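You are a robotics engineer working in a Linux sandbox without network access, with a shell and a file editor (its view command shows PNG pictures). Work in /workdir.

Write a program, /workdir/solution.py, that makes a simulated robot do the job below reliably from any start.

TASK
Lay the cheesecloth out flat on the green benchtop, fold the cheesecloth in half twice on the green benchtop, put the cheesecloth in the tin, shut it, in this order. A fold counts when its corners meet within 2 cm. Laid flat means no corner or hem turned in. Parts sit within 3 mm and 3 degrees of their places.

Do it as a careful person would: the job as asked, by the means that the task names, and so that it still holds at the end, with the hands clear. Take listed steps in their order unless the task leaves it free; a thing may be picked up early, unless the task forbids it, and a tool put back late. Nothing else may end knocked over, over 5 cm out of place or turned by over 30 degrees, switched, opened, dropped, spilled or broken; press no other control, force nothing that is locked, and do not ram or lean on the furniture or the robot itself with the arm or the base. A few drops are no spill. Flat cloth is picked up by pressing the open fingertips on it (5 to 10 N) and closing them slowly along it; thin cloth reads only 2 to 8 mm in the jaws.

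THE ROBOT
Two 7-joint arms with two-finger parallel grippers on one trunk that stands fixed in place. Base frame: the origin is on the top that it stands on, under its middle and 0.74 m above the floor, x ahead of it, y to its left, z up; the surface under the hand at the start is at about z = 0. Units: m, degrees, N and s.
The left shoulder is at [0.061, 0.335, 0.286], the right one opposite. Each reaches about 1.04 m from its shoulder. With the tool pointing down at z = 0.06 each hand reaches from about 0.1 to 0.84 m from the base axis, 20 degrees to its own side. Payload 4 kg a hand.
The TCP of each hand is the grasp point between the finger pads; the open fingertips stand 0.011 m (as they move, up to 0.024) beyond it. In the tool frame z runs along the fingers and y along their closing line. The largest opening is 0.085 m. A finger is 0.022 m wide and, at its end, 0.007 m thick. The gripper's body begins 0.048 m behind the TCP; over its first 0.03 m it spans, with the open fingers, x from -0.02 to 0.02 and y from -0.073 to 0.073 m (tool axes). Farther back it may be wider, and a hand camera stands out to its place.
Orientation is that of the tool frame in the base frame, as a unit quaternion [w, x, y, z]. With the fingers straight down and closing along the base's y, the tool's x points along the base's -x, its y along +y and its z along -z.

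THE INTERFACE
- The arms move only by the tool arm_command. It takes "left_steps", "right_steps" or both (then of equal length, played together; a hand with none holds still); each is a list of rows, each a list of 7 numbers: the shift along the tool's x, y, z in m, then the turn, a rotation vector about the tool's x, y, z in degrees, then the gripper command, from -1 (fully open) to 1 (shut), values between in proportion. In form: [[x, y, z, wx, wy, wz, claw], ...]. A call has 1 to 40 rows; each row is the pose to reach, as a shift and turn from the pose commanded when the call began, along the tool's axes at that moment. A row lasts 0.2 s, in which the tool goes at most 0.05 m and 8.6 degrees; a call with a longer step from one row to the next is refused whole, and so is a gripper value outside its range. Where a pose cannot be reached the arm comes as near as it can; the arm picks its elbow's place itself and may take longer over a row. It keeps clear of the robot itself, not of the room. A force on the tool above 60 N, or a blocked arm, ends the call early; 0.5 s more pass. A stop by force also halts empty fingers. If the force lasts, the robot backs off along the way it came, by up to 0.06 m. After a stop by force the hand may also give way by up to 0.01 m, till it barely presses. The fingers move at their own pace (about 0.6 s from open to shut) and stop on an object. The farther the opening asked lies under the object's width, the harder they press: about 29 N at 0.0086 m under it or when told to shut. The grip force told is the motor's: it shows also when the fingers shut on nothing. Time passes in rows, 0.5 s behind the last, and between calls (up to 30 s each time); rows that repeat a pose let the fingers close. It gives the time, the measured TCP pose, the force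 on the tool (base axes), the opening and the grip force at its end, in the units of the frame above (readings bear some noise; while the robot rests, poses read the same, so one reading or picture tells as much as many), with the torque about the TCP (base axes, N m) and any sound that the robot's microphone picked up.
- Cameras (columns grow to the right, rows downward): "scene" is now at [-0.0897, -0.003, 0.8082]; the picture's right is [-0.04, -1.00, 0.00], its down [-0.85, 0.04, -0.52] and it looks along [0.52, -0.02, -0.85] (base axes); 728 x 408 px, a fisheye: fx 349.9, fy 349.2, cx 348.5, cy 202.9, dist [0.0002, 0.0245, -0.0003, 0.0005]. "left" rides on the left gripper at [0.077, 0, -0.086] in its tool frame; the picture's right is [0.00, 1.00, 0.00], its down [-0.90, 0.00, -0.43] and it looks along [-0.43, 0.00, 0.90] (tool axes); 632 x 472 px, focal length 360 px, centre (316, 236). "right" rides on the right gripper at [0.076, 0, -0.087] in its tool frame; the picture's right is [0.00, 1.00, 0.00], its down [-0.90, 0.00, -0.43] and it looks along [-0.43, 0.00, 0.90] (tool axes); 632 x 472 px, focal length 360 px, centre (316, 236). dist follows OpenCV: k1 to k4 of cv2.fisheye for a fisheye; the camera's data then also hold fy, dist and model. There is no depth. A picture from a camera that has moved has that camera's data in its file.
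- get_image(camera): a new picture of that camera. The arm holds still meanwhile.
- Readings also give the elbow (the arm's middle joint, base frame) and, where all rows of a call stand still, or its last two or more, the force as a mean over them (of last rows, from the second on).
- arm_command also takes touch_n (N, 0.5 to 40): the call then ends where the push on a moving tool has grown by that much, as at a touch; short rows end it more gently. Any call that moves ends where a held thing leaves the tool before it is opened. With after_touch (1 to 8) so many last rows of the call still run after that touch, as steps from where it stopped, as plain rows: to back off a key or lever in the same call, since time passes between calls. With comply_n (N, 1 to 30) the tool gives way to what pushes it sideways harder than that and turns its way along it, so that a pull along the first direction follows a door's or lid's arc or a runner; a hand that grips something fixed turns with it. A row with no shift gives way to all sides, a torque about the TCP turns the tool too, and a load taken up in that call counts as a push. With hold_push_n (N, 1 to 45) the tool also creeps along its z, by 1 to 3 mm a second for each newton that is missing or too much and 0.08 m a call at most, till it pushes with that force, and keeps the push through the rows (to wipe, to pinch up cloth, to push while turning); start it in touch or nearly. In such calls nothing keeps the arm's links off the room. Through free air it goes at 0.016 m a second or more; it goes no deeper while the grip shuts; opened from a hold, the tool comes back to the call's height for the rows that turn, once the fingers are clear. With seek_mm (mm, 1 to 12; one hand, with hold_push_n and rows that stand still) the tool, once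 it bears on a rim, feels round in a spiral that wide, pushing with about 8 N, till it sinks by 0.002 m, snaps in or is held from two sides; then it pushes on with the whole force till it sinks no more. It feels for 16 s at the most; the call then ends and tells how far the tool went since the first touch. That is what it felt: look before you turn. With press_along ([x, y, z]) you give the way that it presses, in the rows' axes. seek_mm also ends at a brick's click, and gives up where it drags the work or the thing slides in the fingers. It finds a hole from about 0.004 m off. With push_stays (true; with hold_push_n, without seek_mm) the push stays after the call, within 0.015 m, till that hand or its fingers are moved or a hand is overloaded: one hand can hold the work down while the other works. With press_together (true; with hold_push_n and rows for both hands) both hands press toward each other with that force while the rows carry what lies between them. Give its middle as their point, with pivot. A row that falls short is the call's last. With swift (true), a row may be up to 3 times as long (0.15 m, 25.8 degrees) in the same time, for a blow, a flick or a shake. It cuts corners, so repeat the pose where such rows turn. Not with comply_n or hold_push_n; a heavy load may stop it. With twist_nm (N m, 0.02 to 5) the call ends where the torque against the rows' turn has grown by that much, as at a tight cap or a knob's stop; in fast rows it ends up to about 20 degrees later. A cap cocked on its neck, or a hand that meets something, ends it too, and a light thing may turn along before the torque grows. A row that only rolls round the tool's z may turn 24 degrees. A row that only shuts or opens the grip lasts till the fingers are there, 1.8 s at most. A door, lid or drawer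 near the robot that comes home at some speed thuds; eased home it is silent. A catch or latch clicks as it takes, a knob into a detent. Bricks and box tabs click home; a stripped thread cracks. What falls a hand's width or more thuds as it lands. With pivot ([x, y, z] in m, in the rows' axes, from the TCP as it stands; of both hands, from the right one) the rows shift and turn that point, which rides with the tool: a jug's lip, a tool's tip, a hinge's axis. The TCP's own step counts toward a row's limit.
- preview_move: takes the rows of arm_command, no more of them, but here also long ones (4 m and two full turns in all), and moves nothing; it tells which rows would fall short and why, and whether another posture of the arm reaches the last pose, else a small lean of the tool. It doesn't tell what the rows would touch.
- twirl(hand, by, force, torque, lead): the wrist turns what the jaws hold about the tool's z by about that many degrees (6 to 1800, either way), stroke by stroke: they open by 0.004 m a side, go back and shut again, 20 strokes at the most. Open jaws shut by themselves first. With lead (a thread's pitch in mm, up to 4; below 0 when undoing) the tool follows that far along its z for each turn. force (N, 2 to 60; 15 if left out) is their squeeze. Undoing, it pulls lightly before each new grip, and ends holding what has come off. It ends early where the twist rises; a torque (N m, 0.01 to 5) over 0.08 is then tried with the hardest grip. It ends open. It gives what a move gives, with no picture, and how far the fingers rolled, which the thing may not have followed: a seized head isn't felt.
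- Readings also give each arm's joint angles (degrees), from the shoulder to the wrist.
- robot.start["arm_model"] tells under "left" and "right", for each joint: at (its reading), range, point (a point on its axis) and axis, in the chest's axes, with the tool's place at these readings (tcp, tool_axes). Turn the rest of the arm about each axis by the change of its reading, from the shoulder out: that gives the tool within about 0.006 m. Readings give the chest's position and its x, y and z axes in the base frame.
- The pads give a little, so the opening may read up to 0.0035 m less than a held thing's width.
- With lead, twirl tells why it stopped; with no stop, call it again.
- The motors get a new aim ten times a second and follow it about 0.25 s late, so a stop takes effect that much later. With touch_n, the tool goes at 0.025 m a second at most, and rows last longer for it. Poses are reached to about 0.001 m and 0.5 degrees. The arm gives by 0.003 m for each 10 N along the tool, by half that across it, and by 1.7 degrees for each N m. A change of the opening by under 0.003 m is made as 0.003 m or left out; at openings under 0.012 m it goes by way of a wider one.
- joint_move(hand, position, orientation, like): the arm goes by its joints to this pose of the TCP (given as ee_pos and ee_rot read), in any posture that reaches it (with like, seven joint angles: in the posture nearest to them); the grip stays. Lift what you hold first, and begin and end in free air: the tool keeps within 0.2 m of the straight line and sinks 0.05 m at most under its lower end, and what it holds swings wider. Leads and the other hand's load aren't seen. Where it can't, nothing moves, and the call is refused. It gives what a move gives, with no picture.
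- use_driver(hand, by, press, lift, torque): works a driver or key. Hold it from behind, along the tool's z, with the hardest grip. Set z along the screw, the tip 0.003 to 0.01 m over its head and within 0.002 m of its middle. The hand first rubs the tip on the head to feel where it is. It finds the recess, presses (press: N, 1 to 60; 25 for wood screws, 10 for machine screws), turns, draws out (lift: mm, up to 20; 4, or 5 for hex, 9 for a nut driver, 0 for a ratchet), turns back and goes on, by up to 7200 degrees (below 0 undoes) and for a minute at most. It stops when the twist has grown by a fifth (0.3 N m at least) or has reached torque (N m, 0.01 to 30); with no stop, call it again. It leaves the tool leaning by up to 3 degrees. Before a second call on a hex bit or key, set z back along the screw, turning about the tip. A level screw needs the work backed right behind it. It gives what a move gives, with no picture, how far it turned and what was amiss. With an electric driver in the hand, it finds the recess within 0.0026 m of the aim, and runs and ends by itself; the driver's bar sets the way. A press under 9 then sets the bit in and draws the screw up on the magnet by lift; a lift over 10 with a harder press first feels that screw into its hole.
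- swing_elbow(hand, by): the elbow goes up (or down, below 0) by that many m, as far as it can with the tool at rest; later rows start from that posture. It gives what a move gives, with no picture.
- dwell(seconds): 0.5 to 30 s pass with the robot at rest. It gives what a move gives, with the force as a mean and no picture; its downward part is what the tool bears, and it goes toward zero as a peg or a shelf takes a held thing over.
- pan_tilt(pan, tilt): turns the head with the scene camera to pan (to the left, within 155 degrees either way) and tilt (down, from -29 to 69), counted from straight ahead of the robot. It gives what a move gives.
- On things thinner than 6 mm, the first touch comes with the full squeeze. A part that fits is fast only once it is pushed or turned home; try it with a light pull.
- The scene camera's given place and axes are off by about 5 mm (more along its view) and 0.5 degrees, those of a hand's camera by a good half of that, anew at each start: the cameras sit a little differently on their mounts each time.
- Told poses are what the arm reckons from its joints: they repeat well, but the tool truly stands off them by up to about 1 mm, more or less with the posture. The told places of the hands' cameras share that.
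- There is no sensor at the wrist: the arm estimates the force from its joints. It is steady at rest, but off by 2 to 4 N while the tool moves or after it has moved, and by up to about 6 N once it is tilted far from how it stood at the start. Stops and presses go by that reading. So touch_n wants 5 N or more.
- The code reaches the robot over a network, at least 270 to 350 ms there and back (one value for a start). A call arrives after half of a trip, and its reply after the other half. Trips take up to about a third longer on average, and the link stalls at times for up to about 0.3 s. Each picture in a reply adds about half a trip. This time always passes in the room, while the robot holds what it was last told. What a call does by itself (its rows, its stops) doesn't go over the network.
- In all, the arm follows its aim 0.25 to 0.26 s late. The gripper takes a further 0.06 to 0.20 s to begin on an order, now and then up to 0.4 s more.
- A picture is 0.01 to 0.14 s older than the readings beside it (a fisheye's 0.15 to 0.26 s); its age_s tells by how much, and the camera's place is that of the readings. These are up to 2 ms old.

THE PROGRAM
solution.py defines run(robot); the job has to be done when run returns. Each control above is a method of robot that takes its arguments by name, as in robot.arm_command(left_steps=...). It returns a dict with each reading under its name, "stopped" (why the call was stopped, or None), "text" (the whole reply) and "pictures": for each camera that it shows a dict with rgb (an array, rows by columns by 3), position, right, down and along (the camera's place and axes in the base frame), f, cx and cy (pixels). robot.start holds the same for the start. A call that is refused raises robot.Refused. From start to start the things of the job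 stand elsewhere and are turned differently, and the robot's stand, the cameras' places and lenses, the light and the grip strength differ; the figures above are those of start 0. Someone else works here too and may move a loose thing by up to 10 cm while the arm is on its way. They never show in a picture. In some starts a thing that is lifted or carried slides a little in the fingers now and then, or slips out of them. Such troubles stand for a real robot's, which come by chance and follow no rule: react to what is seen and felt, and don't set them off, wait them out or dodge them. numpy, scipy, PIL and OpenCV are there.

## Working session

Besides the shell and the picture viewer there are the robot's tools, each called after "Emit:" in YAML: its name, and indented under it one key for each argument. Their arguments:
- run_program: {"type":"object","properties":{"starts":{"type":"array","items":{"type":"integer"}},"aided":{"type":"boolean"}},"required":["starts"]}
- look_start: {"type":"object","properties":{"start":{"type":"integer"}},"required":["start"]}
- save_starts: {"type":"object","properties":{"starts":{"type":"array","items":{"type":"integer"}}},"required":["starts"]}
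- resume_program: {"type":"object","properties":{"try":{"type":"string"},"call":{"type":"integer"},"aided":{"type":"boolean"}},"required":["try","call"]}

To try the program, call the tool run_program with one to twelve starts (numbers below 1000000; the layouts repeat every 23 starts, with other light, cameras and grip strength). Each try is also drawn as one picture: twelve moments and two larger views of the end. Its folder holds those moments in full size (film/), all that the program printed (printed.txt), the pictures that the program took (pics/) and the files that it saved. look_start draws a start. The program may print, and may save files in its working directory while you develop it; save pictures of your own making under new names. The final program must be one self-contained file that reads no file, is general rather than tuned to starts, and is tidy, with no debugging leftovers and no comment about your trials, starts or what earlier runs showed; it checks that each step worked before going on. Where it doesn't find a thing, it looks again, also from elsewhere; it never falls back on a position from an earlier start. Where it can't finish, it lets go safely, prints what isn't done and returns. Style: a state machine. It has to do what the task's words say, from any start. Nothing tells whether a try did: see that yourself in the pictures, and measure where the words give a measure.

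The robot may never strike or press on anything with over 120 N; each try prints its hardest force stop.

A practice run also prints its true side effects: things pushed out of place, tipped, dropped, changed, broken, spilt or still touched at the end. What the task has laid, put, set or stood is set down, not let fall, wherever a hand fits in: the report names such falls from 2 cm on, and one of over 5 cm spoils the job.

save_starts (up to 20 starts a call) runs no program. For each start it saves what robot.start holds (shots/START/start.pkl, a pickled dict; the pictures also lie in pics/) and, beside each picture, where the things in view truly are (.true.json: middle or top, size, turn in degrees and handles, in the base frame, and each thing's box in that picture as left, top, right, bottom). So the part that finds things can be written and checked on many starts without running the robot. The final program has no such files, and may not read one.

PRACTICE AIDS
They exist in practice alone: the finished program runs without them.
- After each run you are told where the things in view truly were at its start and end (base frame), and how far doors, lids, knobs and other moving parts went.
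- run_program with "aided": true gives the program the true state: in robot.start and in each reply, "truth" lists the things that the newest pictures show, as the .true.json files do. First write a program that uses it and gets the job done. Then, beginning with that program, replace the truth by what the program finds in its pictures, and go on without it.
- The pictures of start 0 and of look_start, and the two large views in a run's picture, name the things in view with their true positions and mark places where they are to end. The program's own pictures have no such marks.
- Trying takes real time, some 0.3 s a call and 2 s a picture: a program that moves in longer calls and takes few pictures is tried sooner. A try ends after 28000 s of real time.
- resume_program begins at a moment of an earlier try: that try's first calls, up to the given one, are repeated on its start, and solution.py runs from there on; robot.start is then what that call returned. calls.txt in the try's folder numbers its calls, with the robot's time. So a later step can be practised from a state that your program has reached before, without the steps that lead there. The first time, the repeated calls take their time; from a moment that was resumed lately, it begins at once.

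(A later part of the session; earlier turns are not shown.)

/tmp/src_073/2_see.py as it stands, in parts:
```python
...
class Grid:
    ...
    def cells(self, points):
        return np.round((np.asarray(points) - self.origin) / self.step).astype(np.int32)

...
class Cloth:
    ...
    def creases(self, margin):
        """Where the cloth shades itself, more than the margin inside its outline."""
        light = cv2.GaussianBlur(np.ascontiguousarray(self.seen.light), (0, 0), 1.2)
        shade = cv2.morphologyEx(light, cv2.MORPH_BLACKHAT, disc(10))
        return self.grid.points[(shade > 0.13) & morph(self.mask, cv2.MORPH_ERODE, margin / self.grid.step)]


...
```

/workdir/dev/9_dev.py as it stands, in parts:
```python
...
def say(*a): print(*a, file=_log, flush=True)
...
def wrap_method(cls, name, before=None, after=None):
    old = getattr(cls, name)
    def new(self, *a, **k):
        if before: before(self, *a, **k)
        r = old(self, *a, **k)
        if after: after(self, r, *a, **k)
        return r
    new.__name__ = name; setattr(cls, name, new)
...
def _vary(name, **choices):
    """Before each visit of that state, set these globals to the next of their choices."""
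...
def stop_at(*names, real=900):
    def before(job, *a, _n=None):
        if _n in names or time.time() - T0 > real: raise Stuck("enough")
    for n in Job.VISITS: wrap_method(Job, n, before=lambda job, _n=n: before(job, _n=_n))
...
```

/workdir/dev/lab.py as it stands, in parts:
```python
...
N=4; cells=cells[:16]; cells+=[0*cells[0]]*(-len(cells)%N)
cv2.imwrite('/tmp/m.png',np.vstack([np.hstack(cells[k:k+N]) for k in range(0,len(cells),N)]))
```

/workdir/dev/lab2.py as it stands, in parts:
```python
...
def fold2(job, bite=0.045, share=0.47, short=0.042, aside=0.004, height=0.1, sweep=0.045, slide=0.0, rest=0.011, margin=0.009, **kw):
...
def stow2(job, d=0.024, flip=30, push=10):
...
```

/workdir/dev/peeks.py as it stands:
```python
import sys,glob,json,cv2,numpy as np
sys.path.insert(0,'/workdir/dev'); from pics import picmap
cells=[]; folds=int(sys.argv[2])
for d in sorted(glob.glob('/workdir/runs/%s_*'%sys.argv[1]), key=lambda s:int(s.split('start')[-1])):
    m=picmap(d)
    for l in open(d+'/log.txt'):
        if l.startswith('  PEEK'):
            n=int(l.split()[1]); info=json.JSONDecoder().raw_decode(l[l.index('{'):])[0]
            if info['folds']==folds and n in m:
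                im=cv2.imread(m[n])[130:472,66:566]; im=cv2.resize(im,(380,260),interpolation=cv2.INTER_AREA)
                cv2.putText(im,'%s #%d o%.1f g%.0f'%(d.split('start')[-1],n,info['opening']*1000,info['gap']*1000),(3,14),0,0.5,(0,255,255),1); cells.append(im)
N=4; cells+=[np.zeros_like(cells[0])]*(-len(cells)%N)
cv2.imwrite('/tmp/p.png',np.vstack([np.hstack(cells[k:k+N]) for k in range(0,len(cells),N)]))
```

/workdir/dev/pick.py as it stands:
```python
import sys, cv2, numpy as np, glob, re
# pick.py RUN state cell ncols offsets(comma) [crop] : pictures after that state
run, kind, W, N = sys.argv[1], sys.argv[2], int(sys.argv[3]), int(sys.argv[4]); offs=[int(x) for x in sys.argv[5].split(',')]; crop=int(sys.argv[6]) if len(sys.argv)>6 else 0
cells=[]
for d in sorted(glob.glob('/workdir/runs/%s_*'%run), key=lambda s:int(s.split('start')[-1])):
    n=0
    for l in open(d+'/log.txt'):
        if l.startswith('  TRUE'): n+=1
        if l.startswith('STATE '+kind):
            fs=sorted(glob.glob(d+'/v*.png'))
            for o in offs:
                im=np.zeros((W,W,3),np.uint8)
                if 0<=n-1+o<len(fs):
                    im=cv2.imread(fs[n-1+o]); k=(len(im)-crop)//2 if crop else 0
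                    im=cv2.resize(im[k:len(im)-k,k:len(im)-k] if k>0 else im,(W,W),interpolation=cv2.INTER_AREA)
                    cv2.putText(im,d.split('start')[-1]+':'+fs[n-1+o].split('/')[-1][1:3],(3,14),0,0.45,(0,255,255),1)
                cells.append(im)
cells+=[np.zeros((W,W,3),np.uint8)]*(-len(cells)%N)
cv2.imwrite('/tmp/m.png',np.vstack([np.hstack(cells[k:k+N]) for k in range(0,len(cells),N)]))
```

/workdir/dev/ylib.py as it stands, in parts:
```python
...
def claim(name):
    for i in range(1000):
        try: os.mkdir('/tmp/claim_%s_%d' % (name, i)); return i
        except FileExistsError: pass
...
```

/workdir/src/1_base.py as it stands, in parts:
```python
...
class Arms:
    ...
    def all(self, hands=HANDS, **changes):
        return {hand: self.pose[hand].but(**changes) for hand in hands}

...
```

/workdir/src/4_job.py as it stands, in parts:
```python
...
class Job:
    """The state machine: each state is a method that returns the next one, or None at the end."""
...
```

```bash
cd /workdir; grep -v "^    #" runs/083*/log.txt | cut -c1-230; cat > dev/all.py <<'EOF'
import sys,glob,cv2,numpy as np
# all.py RUN [W N]: the hand and scene pictures of a resumed run
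W=int(sys.argv[2]) if len(sys.argv)>2 else 380; N=int(sys.argv[3]) if len(sys.argv)>3 else 4; cells=[]
for r in sys.argv[1].split(','):
  for f in sorted(glob.glob('/workdir/runs/%s_*/pics/*.png'%r))[2:]:
    im=cv2.imread(f); im=im[30:400,120:615] if 'scene' in f else im[0:330,95:537]
    im=cv2.resize(im,(W,W*3//4),interpolation=cv2.INTER_AREA); cv2.putText(im,r+' '+f.split('/')[-1][:-4],(3,14),0,0.45,(0,255,255),1); cells.append(im)
cells+=[np.zeros_like(cells[0])]*(-len(cells)%N)
cv2.imwrite('/tmp/m.png',np.vstack([np.hstack(cells[k:k+N]) for k in range(0,len(cells),N)]))
EOF
python3 dev/all.py 083
```

```text
  SHAPE area 0.1262 whole True sides [0.3551, 0.3505, 0.3555, 0.3496] blunt [0.001, 0.002, 0.004, 0.003] wavy 0.0049 creases 0 corners [[0.259, 0.111], [0.265, -0.244], [0.616, -0.234], [0.609, 0.122]]
  TRUE {"own_corners": [[0.264, -0.242, 0.008], [0.255, 0.11, 0.001], [0.6, 0.122, 0.009], [0.607, -0.227, 0.013]], "lies_open": 0.98, "top_z": 0.013}
  OPENING 2.3 2.3
  SHOT 11 ('scene',) open [2.3, 2.3] {"own_corners": [[0.285, -0.241, 0.05], [0.3, 0.111, 0.048], [0.31, 0.117, 0.052], [0.322, -0.235, 0.055]], "lies_open": 0.09, "top_z": 0.225}
  HELD {"own_corners": [[0.372, -0.24, 0.009], [0.363, 0.114, 0.001], [0.394, 0.119, 0.001], [0.408, -0.231, 0.001]], "lies_open": 0.49, "top_z": 0.023}
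  RELEASED {"own_corners": [[0.372, -0.24, 0.009], [0.363, 0.114, 0.001], [0.394, 0.119, 0.001], [0.408, -0.231, 0.001]], "lies_open": 0.5, "top_z": 0.017}
  SHAPE area 0.0639 whole True sides [0.3654, 0.1709, 0.3585, 0.1747] blunt [0.009, 0.001, 0.004, 0.001] wavy 0.0085 creases 0 corners [[0.367, 0.123], [0.374, -0.242], [0.545, -0.24], [0.541, 0.119]]
  TRUE {"own_corners": [[0.372, -0.24, 0.009], [0.363, 0.114, 0.001], [0.394, 0.119, 0.001], [0.408, -0.231, 0.001]], "lies_open": 0.5, "top_z": 0.017}
STATE fold_again
  PINCH [('left', [0.449, 0.076], -89, -179, [0.0, -0.0], 0.0, False)]
  LEVEL t2.18 z-1.9 f-2 q0.05 | t1.95 z-3.9 f22 q0.29 | t7.68 z1.2 f18 q0.48 
  OPENING 7.6
  PEEK 22 left {"anchor": [0.4494, 0.076], "inward": -89.05031997427801, "gap": 0.054, "opening": 0.0076, "folds": 1} {"own_corners": [[0.369, -0.23, 0.009], [0.399, 0.107, 0.025], [0.436, 0.098, 0.016], [0.399, -0.223, 0.001]], "
  HELD {"own_corners": [[0.37, -0.233, 0.008], [0.422, -0.163, 0.035], [0.449, -0.163, 0.005], [0.398, -0.227, 0.001]], "lies_open": 0.26, "top_z": 0.044}
  RELEASED {"own_corners": [[0.365, -0.238, 0.007], [0.356, -0.234, 0.016], [0.442, -0.204, 0.005], [0.394, -0.232, 0.001]], "lies_open": 0.26, "top_z": 0.029}
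  SHAPE area 0.0334 whole True sides [0.1873, 0.1834, 0.1803, 0.1832] blunt [0.003, 0.007, 0.002, 0.006] wavy 0.0056 creases 2204 corners [[0.356, -0.241], [0.543, -0.248], [0.543, -0.064], [0.363, -0.058]]
  TRUE {"own_corners": [[0.365, -0.238, 0.007], [0.356, -0.234, 0.016], [0.442, -0.204, 0.005], [0.394, -0.232, 0.001]], "lies_open": 0.26, "top_z": 0.029}
STATE stow
  PLAN 0.028681554338884665 30
  OPENING 2.8
  PEEK 33 left {"anchor": [0.3739, -0.2247], "inward": 132.81844566111533, "gap": 0.085, "opening": 0.0028, "folds": 2} {"own_corners": [[0.388, -0.211, 0.04], [0.389, -0.211, 0.057], [0.439, -0.195, 0.011], [0.401, -0.204, 0.035]
  HELD {"own_corners": [[0.299, 0.24, 0.012], [0.302, 0.242, 0.028], [0.507, 0.316, 0.01], [0.45, 0.291, 0.036]], "lies_open": 0.25, "top_z": 0.08}
  RELEASED {"own_corners": [[0.295, 0.247, 0.005], [0.294, 0.25, 0.006], [0.508, 0.314, 0.01], [0.449, 0.291, 0.036]], "lies_open": 0.26, "top_z": 0.08}
STATE check_tin t=266.8 real=205
  BOX tin left [0.3669, 0.3146] z 0.0476 tilt 0.00 ('err', [1.9, -0.4], -0.64, 'true', [0.365, 0.315, 0.023], 0)
  SHAPE area 0.0247 whole True sides [0.1639, 0.1946, 0.1176, 0.161] blunt [0.005, 0.011, 0.001, 0.005] wavy 0.0228 creases 730 corners [[0.315, 0.398], [0.298, 0.235], [0.482, 0.298], [0.475, 0.415]]
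  TRUE {"own_corners": [[0.295, 0.247, 0.005], [0.294, 0.25, 0.006], [0.508, 0.314, 0.01], [0.449, 0.291, 0.036]], "lies_open": 0.26, "top_z": 0.08}
END t=278.4 real=215 {"own_corners": [[0.295, 0.247, 0.005], [0.294, 0.25, 0.006], [0.508, 0.314, 0.01], [0.449, 0.291, 0.036]], "lies_open": 0.26, "top_z": 0.08} {'name': 'blue tin lid', 'centre': [0.378, -0.471, 0.022], 'size': 
```

View /tmp/m.png

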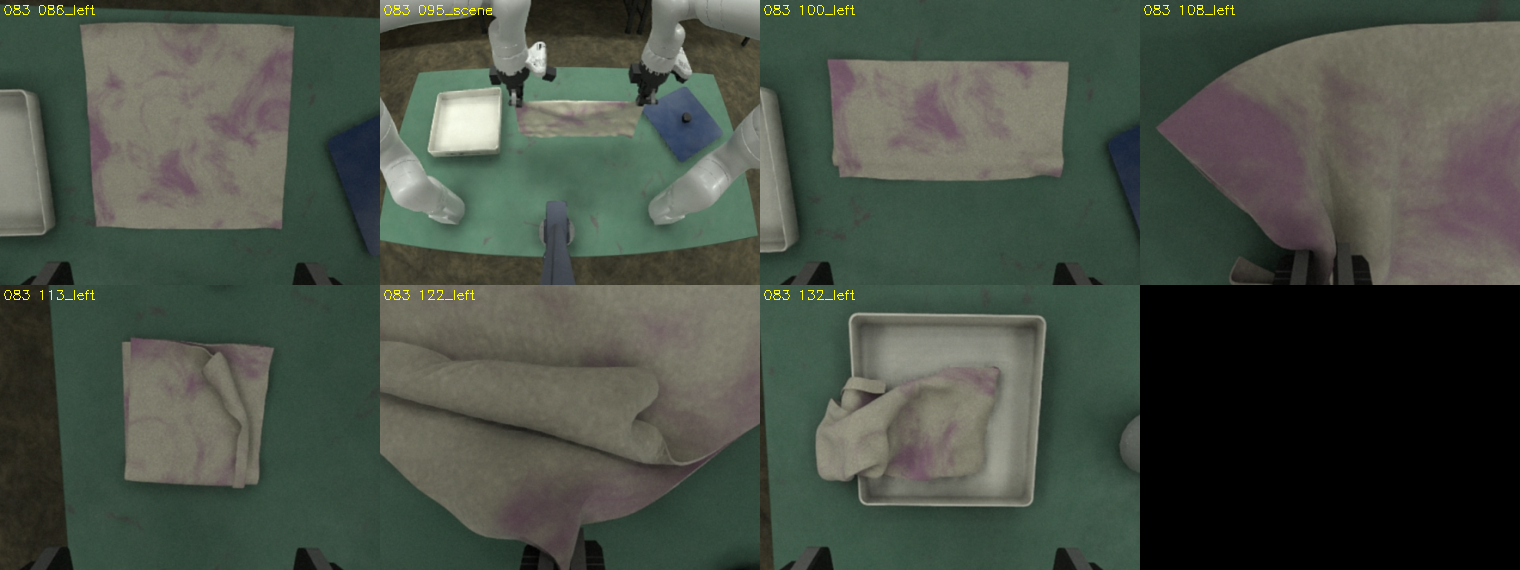

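```bash
cd /workdir; cat > dev/variant.py <<'EOF'
exec(open("/workdir/dev/lab2.py").read(), globals())
_k = claim("b84"); _n = [0, 0]
def fold_again(job):
    say("STATE fold_again t=%.1f" % SPY.t); bite = (0.045, 0.035)[(_k + _n[0]) % 2]; _n[0] += 1; say("  VARY", {"tag": "b%d" % (bite * 1000)})
    return fold2(job, bite=bite, short=bite - 0.003, sweep=bite)
def stow(job):
    say("STATE stow t=%.1f" % SPY.t); flip = (30, 10)[(_k // 4 + _n[1]) % 2]; _n[1] += 1; say("  VARY", {"tag": "sq%d" % flip})
    return stow2(job, flip=flip)
Job.fold_again, Job.stow = fold_again, stow
_inspect = Job.inspect
def inspect(job):
    n = len(job.folds); r = _inspect(job)
    if n == 2 and r.__name__ in ("unfold", "brush") and job.corners is not None and len(job.cloth.creases(0.006)) < 1200:
        job.folds = _folds[0]; return job.stow
    return r
_folds = [None]; wrap_method(Job, "look_at_cloth", before=lambda job: _folds.__setitem__(0, list(job.folds)))
Job.inspect = inspect
_k //= 2
_vary("fold_once", A=[dict(tag="s06", shares=(0.06, 0.94)), dict(tag="s17", shares=(0.17, 0.83))])
_k = claim("b84b")
Job.bring_lid = Job.take_out
stop_at(real=1150)
EOF
```

```text
(no output)
```

Emit:
run_program:
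  starts: [0,2,3,4,5,8,11,13,14,16,18,20]
  aided: true

```text
start 0: the program ran to its end; ended at 499 s after 192 calls; force stops 0; side effects: none; picture: runs/084_start0/film.png
truly, at the start (base frame, m): cheesecloth middle [0.363, -0.005, 0.021], its own corners [[0.33, -0.099, 0.001], [0.294, 0.02, 0.001], [0.263, 0.051, 0.03], [0.48, -0.039, 0.001]], 25% lying open; green benchtop top [0.28, -0.05, 0.0], turned -90.0 degrees; cloth tin top [0.351, 0.32, 0.004], turned 64.0 degrees; tin middle [0.351, 0.32, 0.023], turned 64.0 degrees; blue tin lid middle [0.354, -0.369, 0.022], turned -25.0 degrees
truly, at the end (base frame, m): cheesecloth middle [0.286, -0.005, 0.004], its own corners [[0.193, 0.064, 0.001], [0.203, 0.057, 0.013], [0.19, 0.068, 0.011], [0.2, 0.064, 0.016]], 26% lying open; green benchtop top [0.28, -0.05, 0.0], turned -90.0 degrees; cloth tin top [0.351, 0.32, 0.004], turned 64.0 degrees; tin middle [0.351, 0.32, 0.023], turned 64.0 degrees; blue tin lid middle [0.363, -0.471, 0.022], turned 1.0 degrees

start 2: the program ran to its end; ended at 484 s after 167 calls; force stops 0; side effects: none; picture: runs/084_start2/film.png
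truly, at the start (base frame, m): cheesecloth middle [0.336, 0.224, 0.02], its own corners [[0.254, 0.161, 0.001], [0.264, 0.288, 0.001], [0.283, 0.318, 0.037], [0.417, 0.129, 0.001]], 28% lying open; green benchtop top [0.18, 0.25, 0.0], turned -90.0 degrees; cloth tin top [0.262, 0.541, 0.004], turned -98.0 degrees; tin middle [0.262, 0.541, 0.023], turned -98.0 degrees; blue tin lid middle [0.224, -0.03, 0.022], turned 95.0 degrees
truly, at the end (base frame, m): cheesecloth middle [0.338, 0.003, 0.017], its own corners [[0.263, -0.064, 0.001], [0.3, -0.09, 0.008], [0.418, 0.127, 0.006], [0.307, -0.046, 0.016]], 24% lying open; green benchtop top [0.18, 0.25, 0.0], turned -90.0 degrees; cloth tin top [0.262, 0.541, 0.004], turned -98.0 degrees; tin middle [0.262, 0.541, 0.023], turned -98.0 degrees; blue tin lid middle [-0.038, 0.628, 0.022], turned 90.0 degrees

start 3: the program ran to its end; ended at 509 s after 191 calls; force stops 0; side effects: none; picture: runs/084_start3/film.png
truly, at the start (base frame, m): cheesecloth middle [0.419, 0.119, 0.02], its own corners [[0.321, 0.127, 0.001], [0.421, 0.192, 0.001], [0.472, 0.219, 0.04], [0.395, -0.003, 0.001]], 26% lying open; green benchtop top [0.304, 0.191, 0.0], turned -135.0 degrees; cloth tin top [0.625, 0.396, 0.004], turned -166.0 degrees; tin middle [0.625, 0.396, 0.023], turned -166.0 degrees; blue tin lid middle [0.193, -0.098, 0.022], turned 140.0 degrees
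truly, at the end (base frame, m): cheesecloth middle [0.37, 0.031, 0.002], its own corners [[0.353, 0.281, 0.005], [0.601, 0.045, 0.017], [0.379, -0.206, 0.021], [0.135, 0.016, 0.001]], 96% lying open; green benchtop top [0.304, 0.191, 0.0], turned -135.0 degrees; cloth tin top [0.625, 0.396, 0.004], turned -166.0 degrees; tin middle [0.625, 0.396, 0.023], turned -166.0 degrees; blue tin lid middle [0.523, 0.706, 0.022], turned 135.0 degrees

start 4: the program ran to its end; ended at 468 s after 176 calls; force stops 0; side effects: none; picture: runs/084_start4/film.png
truly, at the start (base frame, m): cheesecloth middle [0.474, -0.049, 0.021], its own corners [[0.415, -0.137, 0.001], [0.412, -0.01, 0.001], [0.412, 0.079, 0.007], [0.553, -0.136, 0.002]], 29% lying open; green benchtop top [0.28, -0.05, 0.0], turned -90.0 degrees; cloth tin top [0.433, 0.358, 0.004], turned 179.0 degrees; tin middle [0.433, 0.358, 0.023], turned 179.0 degrees; blue tin lid middle [0.324, -0.34, 0.022], turned 112.0 degrees
truly, at the end (base frame, m): cheesecloth middle [0.393, -0.03, 0.002], its own corners [[0.564, -0.207, 0.011], [0.554, 0.132, 0.001], [0.224, 0.148, 0.011], [0.221, -0.201, 0.006]], 97% lying open; green benchtop top [0.28, -0.05, 0.0], turned -90.0 degrees; cloth tin top [0.433, 0.358, 0.004], turned 179.0 degrees; tin middle [0.433, 0.358, 0.023], turned 179.0 degrees; blue tin lid middle [0.292, -0.466, 0.022], turned 100.0 degrees

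start 5: the program ran to its end; ended at 470 s after 175 calls; force stops 0; side effects: none; picture: runs/084_start5/film.png
truly, at the start (base frame, m): cheesecloth middle [0.413, 0.042, 0.019], its own corners [[0.349, -0.036, 0.001], [0.357, 0.082, 0.001], [0.363, 0.103, 0.026], [0.517, -0.047, 0.001]], 27% lying open; green benchtop top [0.23, 0.0, 0.0], turned -90.0 degrees; cloth tin top [0.345, 0.309, 0.004], turned 10.0 degrees; tin middle [0.345, 0.309, 0.023], turned 10.0 degrees; blue tin lid middle [0.323, -0.327, 0.022], turned 78.0 degrees
truly, at the end (base frame, m): cheesecloth middle [0.466, -0.136, 0.005], its own corners [[0.538, 0.109, 0.004], [0.287, -0.131, 0.006], [0.442, -0.265, 0.01], [0.359, -0.162, 0.002]], 49% lying open; green benchtop top [0.23, 0.0, 0.0], turned -90.0 degrees; cloth tin top [0.345, 0.309, 0.004], turned 10.0 degrees; tin middle [0.345, 0.309, 0.023], turned 10.0 degrees; blue tin lid middle [0.318, -0.456, 0.022], turned 90.0 degrees

start 8: the program ran to its end; ended at 495 s after 183 calls; force stops 0; side effects: none; picture: runs/084_start8/film.png
truly, at the start (base frame, m): cheesecloth middle [0.412, 0.101, 0.019], its own corners [[0.308, 0.094, 0.001], [0.407, 0.176, 0.001], [0.436, 0.22, 0.019], [0.42, -0.017, 0.001]], 28% lying open; green benchtop top [0.304, 0.191, 0.0], turned -135.0 degrees; cloth tin top [0.646, 0.325, 0.004], turned 158.0 degrees; tin middle [0.646, 0.325, 0.023], turned 158.0 degrees; blue tin lid middle [0.222, -0.107, 0.022], turned 41.0 degrees
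truly, at the end (base frame, m): cheesecloth middle [0.28, 0.132, 0.003], its own corners [[0.337, 0.32, 0.001], [0.107, 0.053, 0.004], [0.1, 0.06, 0.014], [0.328, 0.319, 0.001]], 49% lying open; green benchtop top [0.304, 0.191, 0.0], turned -135.0 degrees; cloth tin top [0.646, 0.325, 0.004], turned 158.0 degrees; tin middle [0.646, 0.325, 0.023], turned 158.0 degrees; blue tin lid middle [0.398, 0.545, 0.022], turned 45.0 degrees

start 11: the program ran to its end; ended at 458 s after 164 calls; force stops 1, the hardest at 60 N; side effects: none; picture: runs/084_start11/film.png
truly, at the start (base frame, m): cheesecloth middle [0.429, 0.009, 0.021], its own corners [[0.347, -0.05, 0.001], [0.359, 0.076, 0.001], [0.39, 0.068, 0.042], [0.477, -0.09, 0.001]], 24% lying open; green benchtop top [0.28, -0.05, 0.0], turned -90.0 degrees; cloth tin top [0.39, 0.426, 0.004], turned 6.0 degrees; tin middle [0.39, 0.426, 0.023], turned 6.0 degrees; blue tin lid middle [0.314, -0.289, 0.022], turned -175.0 degrees
truly, at the end (base frame, m): cheesecloth middle [0.443, 0.046, 0.003], its own corners [[0.514, -0.152, 0.002], [0.603, 0.132, 0.001], [0.306, 0.242, 0.013], [0.26, -0.105, 0.001]], 82% lying open; green benchtop top [0.28, -0.05, 0.0], turned -90.0 degrees; cloth tin top [0.39, 0.426, 0.004], turned 6.0 degrees; tin middle [0.39, 0.426, 0.023], turned 6.0 degrees; blue tin lid middle [0.326, -0.355, 0.022], turned 180.0 degrees

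start 13: the program ran to its end; ended at 462 s after 165 calls; force stops 0; side effects: none; picture: runs/084_start13/film.png
truly, at the start (base frame, m): cheesecloth middle [0.127, 0.128, 0.019], its own corners [[0.205, 0.163, 0.001], [0.197, 0.058, 0.001], [0.171, 0.055, 0.038], [-0.001, 0.2, 0.001]], 27% lying open; green benchtop top [0.27, 0.1, 0.0], turned 90.0 degrees; cloth tin top [0.346, -0.271, 0.004], turned 81.0 degrees; tin middle [0.346, -0.271, 0.023], turned 81.0 degrees; blue tin lid middle [0.263, 0.35, 0.022], turned -98.0 degrees
truly, at the end (base frame, m): cheesecloth middle [0.397, 0.093, 0.004], its own corners [[0.27, 0.261, 0.001], [0.273, -0.056, 0.02], [0.572, -0.037, 0.001], [0.567, 0.255, 0.011]], 84% lying open; green benchtop top [0.27, 0.1, 0.0], turned 90.0 degrees; cloth tin top [0.346, -0.271, 0.004], turned 81.0 degrees; tin middle [0.346, -0.271, 0.023], turned 81.0 degrees; blue tin lid middle [0.298, 0.496, 0.022], turned -89.0 degrees

start 14: the program ran to its end; ended at 436 s after 157 calls; force stops 0; side effects: none; picture: runs/084_start14/film.png
truly, at the start (base frame, m): cheesecloth middle [0.439, -0.047, 0.022], its own corners [[0.401, -0.141, 0.001], [0.366, -0.021, 0.001], [0.364, 0.051, 0.039], [0.506, -0.102, 0.002]], 25% lying open; green benchtop top [0.28, -0.05, 0.0], turned -90.0 degrees; cloth tin top [0.33, 0.34, 0.004], turned 163.0 degrees; tin middle [0.33, 0.34, 0.023], turned 163.0 degrees; blue tin lid middle [0.358, -0.46, 0.022], turned -29.0 degrees
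truly, at the end (base frame, m): cheesecloth middle [0.401, -0.047, 0.002], its own corners [[0.237, 0.142, 0.001], [0.585, 0.108, 0.007], [0.566, -0.237, 0.002], [0.219, -0.205, 0.01]], 96% lying open; green benchtop top [0.28, -0.05, 0.0], turned -90.0 degrees; cloth tin top [0.33, 0.34, 0.004], turned 163.0 degrees; tin middle [0.33, 0.34, 0.023], turned 163.0 degrees; blue tin lid middle [0.358, -0.46, 0.022], turned -29.0 degrees

start 16: the program ran to its end; ended at 420 s after 148 calls; force stops 0; side effects: none; picture: runs/084_start16/film.png
truly, at the start (base frame, m): cheesecloth middle [0.419, -0.075, 0.018], its own corners [[0.356, -0.158, 0.001], [0.34, -0.028, 0.001], [0.341, -0.03, 0.013], [0.549, -0.152, 0.001]], 28% lying open; green benchtop top [0.28, -0.05, 0.0], turned -90.0 degrees; cloth tin top [0.439, 0.36, 0.004], turned -14.0 degrees; tin middle [0.439, 0.36, 0.023], turned -14.0 degrees; blue tin lid middle [0.453, -0.452, 0.022], turned -162.0 degrees
truly, at the end (base frame, m): cheesecloth middle [0.496, -0.055, 0.005], its own corners [[0.618, -0.232, 0.009], [0.34, -0.036, 0.004], [0.545, 0.19, 0.005], [0.359, -0.094, 0.001]], 50% lying open; green benchtop top [0.28, -0.05, 0.0], turned -90.0 degrees; cloth tin top [0.439, 0.36, 0.004], turned -14.0 degrees; tin middle [0.439, 0.36, 0.023], turned -14.0 degrees; blue tin lid middle [0.453, -0.452, 0.022], turned -162.0 degrees

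start 18: the program ran to its end; ended at 450 s after 161 calls; force stops 0; side effects: none; picture: runs/084_start18/film.png
truly, at the start (base frame, m): cheesecloth middle [0.457, -0.108, 0.021], its own corners [[0.368, -0.15, 0.001], [0.429, -0.043, 0.001], [0.462, 0.004, 0.042], [0.472, -0.229, 0.001]], 25% lying open; green benchtop top [0.28, -0.05, 0.0], turned -90.0 degrees; cloth tin top [0.367, 0.335, 0.004], turned -84.0 degrees; tin middle [0.367, 0.335, 0.023], turned -84.0 degrees; blue tin lid middle [0.354, -0.337, 0.022], turned 121.0 degrees
truly, at the end (base frame, m): cheesecloth middle [0.482, -0.052, 0.004], its own corners [[0.538, 0.199, 0.001], [0.393, -0.072, 0.001], [0.516, -0.282, 0.013], [0.288, -0.045, 0.01]], 61% lying open; green benchtop top [0.28, -0.05, 0.0], turned -90.0 degrees; cloth tin top [0.367, 0.335, 0.004], turned -84.0 degrees; tin middle [0.367, 0.335, 0.023], turned -84.0 degrees; blue tin lid middle [0.344, -0.422, 0.022], turned 90.0 degrees

start 20: the program ran to its end; ended at 468 s after 182 calls; force stops 0; side effects: none; picture: runs/084_start20/film.png
truly, at the start (base frame, m): cheesecloth middle [0.378, -0.06, 0.019], its own corners [[0.314, -0.133, 0.001], [0.323, -0.014, 0.001], [0.33, -0.003, 0.013], [0.453, -0.162, 0.001]], 26% lying open; green benchtop top [0.28, -0.05, 0.0], turned -90.0 degrees; cloth tin top [0.365, 0.315, 0.004], turned -86.0 degrees; tin middle [0.365, 0.315, 0.023], turned -86.0 degrees; blue tin lid middle [0.378, -0.471, 0.022], turned 28.0 degrees
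truly, at the end (base frame, m): cheesecloth middle [0.555, -0.067, 0.005], its own corners [[0.591, 0.113, 0.017], [0.58, 0.08, 0.014], [0.609, -0.249, 0.01], [0.592, -0.227, 0.01]], 44% lying open; green benchtop top [0.28, -0.05, 0.0], turned -90.0 degrees; cloth tin top [0.365, 0.315, 0.004], turned -86.0 degrees; tin middle [0.365, 0.315, 0.023], turned -86.0 degrees; blue tin lid middle [0.378, -0.471, 0.022], turned 28.0 degrees
```

```bash
cd /workdir; python3 dev/tr.py 084 | cut -c1-260; python3 dev/f2.py 084; python3 dev/fd.py 084 | grep once | sort -k4,4 | cut -c1-240
```

```text
0: [25%] s [98%] {s17} 
    F1 o2.4,1.7 [p14,46 c176] iron [p13,48 c37] iron [p13,44 c18] s [53%] s [54%] s [46%] s [93%] s [98%] iron [99% c0] {s06} 
    F1 o1.9,1.7 [p25,5 c7] F2 {b35} o6.7 t=498.9 END K17/17
2: [28%] s [40%] s [68%] s [95%] iron [95% c315] {s17} 
    F1 o2.4,1.5 [p9,48 c195] F2 {b35} o6.8 [K66/52 c2294] unfold [p34,38] s [51%] s [61%] s <spread: slip> [26%] s t=483.8 END 24%
3: <make_room: slip> [26%] s <spread: slip> [37%] s <spread: slip> [46%] s <spread: slip> [35%] s [92%] s <spread: slip> [30%] s [62%] s [92%] s t=509.1 END 96%
4: [28%] s [96%] {s06} 
    F1 o2.5,2.5 [p19,17 c0] F2 {b45} o9.9 [31% c2728] unfold <unfold: empty> [30%] s [22%] s [20%] s [23%] s [63%] s [82%] s t=468.1 END 97%
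5: [27%] s [54%] s [80%] s [82%] s [83%] s [84%] s [86%] s [84%] s [30%] s [44%] s t=470.2 END 49%
8: <make_room: the knob is not between the fingers> <make_room: slip> [28%] s [86%] s [99%] {s06} 
    F1 o2.1,2.1 [p6,6 c273] F2 {b45} o5.3 [K25/22 c428] stow {sq30} o4.0 h:28% r:31% tin [31% c715] take_out [28% c4117] s [67%] s [96%] {s17} 
    F1 o2.3,1.7 t=495.0 END p9,14
11: [24%] s [81%] s [97%] {s06} 
    F1 o1.5,1.5 [p9,7 c553] F2 {b45} o4.0 [K29/23 c501] stow {sq30} o3.5 h:K14/10 r:K21/18 tin [K21/18 c111] take_out [24% c2538] s [54%] s [59%] s t=457.9 END 82%
13: [27%] s [51%] s [99%] {s17} 
    F1 o2.0,2.0 [p4,23 c55] F2 {b35} o4.8 [K16/15 c55] stow {sq10} o3.2 h:K82/79 r:K82/82 tin [K82/82 c1010] take_out [32% c2487] s [76%] s [87%] s t=461.4 END 84%
14: [25%] s [82%] s [96%] {s17} 
    F1 o1.6,1.6 [p21,4 c0] F2 {b35} o3.2 [K30/18 c57] stow {sq30} o4.0 h:31% r:33% tin [33% c660] take_out [24% c1137] s [48%] s [83%] s t=436.2 END 96%
16: [28%] s [51%] s [87%] s [97%] {s17} 
    F1 o1.9,1.9 [p5,16 c0] F2 {b35} o5.9 [K19/16 c202] stow {sq30} o3.7 h:K50/45 r:K50/49 tin [K50/49 c857] take_out [28% c1002] s <spread: slip> [39%] s t=419.5 END 50%
18: [26%] s [81%] s [85%] s [96%] s [98%] {s17} 
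    F1 o1.5,1.5 [p3,5 c0] F2 {b35} o4.5 [K104/104 c1929] unfold [34%] s [p69,55] s [61%] t=449.6 END 61%
20: [26%] s [78%] s [98%] {s06} 
    F1 o2.1,2.1 [p16,11 c346] F2 {b45} o3.2 [K39/26 c453] unfold [46%] s [87%] s [96%] s [97%] {s17} 
    F1 o2.3,1.6 [p25,46 c2] s t=468.0 END p34,27
b35 084_0 ['PRINT Stopped, as enough. Not done: fold it again, put it in the tin, shut the tin.']
b35 084_2 l o6.8 slid -3/4/30 held -43,14,z22 -29,6,z48 -> -24,18,z42 16,-9,z24 K66/52 c2294
b35 084_13 r o4.8 slid -7/-6/-6 held -61,11,z26 -34,-4,z44 -> 4,-9,z12 7,-10,z1 K16/15 c55
b35 084_14 l o3.2 slid -7/9/8 held -60,33,z7 -66,21,z29 -> 0,16,z26 11,6,z15 K30/18 c57
b35 084_16 l o5.9 slid -3/7/7 held -65,15,z38 -23,16,z54 -> -5,-9,z20 6,0,z19 K19/16 c202
b35 084_18 l o4.5 slid -6/-4/-3 held -75,53,z7 -15,5,z51 -> -65,62,z10 12,-6,z5 K104/104 c1929
b45 084_4 l o9.9 slid -10/-4/-4 held -184,-22,z7 -41,26,z30 -> -184,-22,z7 3,24,z3 K192/192 c2728
b45 084_8 l o5.3 slid -8/-2/-2 held -51,-1,z17 -54,6,z20 -> -13,-3,z17 7,5,z6 K25/22 c428
b45 084_11 l o4.0 slid -7/-2/-2 held -70,3,z12 -63,7,z15 -> -16,-9,z20 5,0,z11 K29/23 c501
b45 084_20 l o3.2 slid -9/-6/-1 held -69,30,z6 -66,18,z19 -> -5,2,z31 19,-6,z1 K39/26 c453
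084_0 once -177 s06 r l0 o1.9 slid(-3,3) [was -24,20 z2 held -11,-2 z35 -> 2,-1 z20] | l l0 o1.7 slid(22,-1) [was -24,17 z1 held -13,-7 z13 -> -12,-9 z21]
084_11 once -180 s06 r l0 o1.5 slid(3,0) [was -20,20 z12 held -17,-10 z26 -> -5,-7 z3] | l l0 o1.5 slid(7,0) [was -23,21 z12 held -15,-2 z31 -> -7,2 z2]
084_20 once -180 s06 r l0 o2.1 slid(5,7) [was -14,11 z16 held -15,-19 z29 -> 0,-15 z7] | l l0 o2.1 slid(-3,-7) [was -25,19 z3 held -16,3 z23 -> 0,11 z4]
084_4 once -177 s06 r l0 o2.5 slid(18,1) [was -26,18 z1 held -17,-4 z17 -> -13,-1 z17] | l l0 o2.5 slid(1,0) [was -25,18 z1 held -20,-6 z4 -> -2,2 z18]
084_8 once 136 s06 r l0 o2.1 slid(5,0) [was -20,18 z12 held -14,-7 z34 -> -5,1 z4] | l l0 o2.1 slid(-4,1) [was -19,20 z13 held -14,-2 z22 -> 5,-3 z2]
084_0 once -177 s17 r l0 o2.4 slid(1,-6) [was -29,55 z2 held -17,-29 z41 -> 11,-8 z1] | l l0 o1.7 slid(-4,3) [was -26,55 z1 held -12,-11 z25 -> 36,-26 z12]
084_13 once -179 s17 r l0 o2.0 slid(16,1) [was -25,57 z1 held -37,-48 z23 -> 2,-14 z20] | l l0 o2.0 slid(0,-3) [was -27,58 z4 held -8,-7 z40 -> 2,3 z3]
084_14 once -178 s17 r l0 o1.6 slid(1,-2) [was -18,59 z13 held 15,-4 z15 -> 9,2 z20] | l l0 o1.6 slid(-6,3) [was -24,60 z11 held -3,0 z17 -> 4,0 z1]
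084_16 once 179 s17 r l0 o1.9 slid(-6,2) [was -24,58 z10 held 5,9 z21 -> 13,8 z9] | l l0 o1.9 slid(5,0) [was -24,57 z11 held 1,-5 z17 -> -3,-2 z10]
084_18 once -178 s17 r l0 o1.5 slid(2,0) [was -16,59 z13 held 2,-11 z5 -> 0,-3 z3] | l l0 o1.5 slid(0,-1) [was -21,55 z11 held 0,-4 z21 -> 4,0 z4]
084_2 once -180 s17 r l0 o2.4 slid(1,-2) [was -15,46 z36 held -2,-59 z11 -> 2,-48 z2] | l l0 o1.5 slid(-5,2) [was -27,59 z6 held -9,8 z17 -> 0,4 z9]
084_20 once 175 s17 r l0 o2.3 slid(0,3) [was -20,48 z15 held -18,-51 z49 -> 37,-27 z1] | l l0 o1.6 slid(3,-5) [was -25,62 z2 held 4,13 z21 -> 11,21 z8]
084_8 once 135 s17 r l0 o2.3 slid(14,0) [was -26,55 z5 held -19,-2 z20 -> 9,0 z14] | l l0 o1.7 slid(15,5) [was -21,57 z12 held -4,-5 z33 -> 5,-7 z1]
```

```bash
cd /workdir; python3 dev/peeks.py 084 1; cp /tmp/p.png /tmp/p1.png; python3 dev/peeks.py 084 2; python3 -c "
import cv2,numpy as np
cv2.imwrite('/tmp/p.png',np.vstack([cv2.imread('/tmp/p1.png'),cv2.imread('/tmp/p.png')]))"; grep -h LEVEL runs/084_*/log.txt; python3 dev/pick.py 084 stow 250 6 0,1 330
```

```text
  LEVEL t2.16 z0.1 f-0 q-0.12 | t2.16 z-1.8 f21 q-0.33 | t6.64 z1.1 f20 q-0.33 
  LEVEL t1.83 z-1.5 f-3 q-0.06 | t1.83 z-3.5 f22 q0.11 | t7.91 z1.3 f20 q-0.20 
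  LEVEL t2.52 z-0.1 f1 q0.15 | t2.29 z-1.5 f22 q0.45 | t8.04 z1.2 f21 q-0.09 
  LEVEL t2.29 z-0.3 f-3 q0.11 | t2.29 z-1.4 f22 q-0.27 | t6.77 z1.6 f21 q-0.14 
  LEVEL t2.75 z0.5 f0 q-0.13 | t2.29 z-1.6 f21 q0.07 | t7.80 z1.5 f17 q0.11 
  LEVEL t2.41 z0.1 f1 q-0.10 | t2.18 z-1.4 f22 q0.11 | t8.26 z1.3 f21 q0.06 
  LEVEL t2.64 z0.2 f2 q0.00 | t2.41 z-2.1 f22 q0.45 | t7.68 z1.2 f18 q0.29 
  LEVEL t2.18 z-1.4 f-1 q0.17 | t1.95 z-3.7 f22 q0.29 | t8.37 z1.0 f16 q0.22 
  LEVEL t1.95 z-1.7 f0 q0.02 | t1.95 z-3.8 f22 q-0.05 | t7.34 z1.2 f20 q0.44 
  LEVEL t1.91 z-1.9 f1 q-0.10 | t1.79 z-3.8 f24 q-0.00 | t7.47 z1.6 f22 q-0.26 
```

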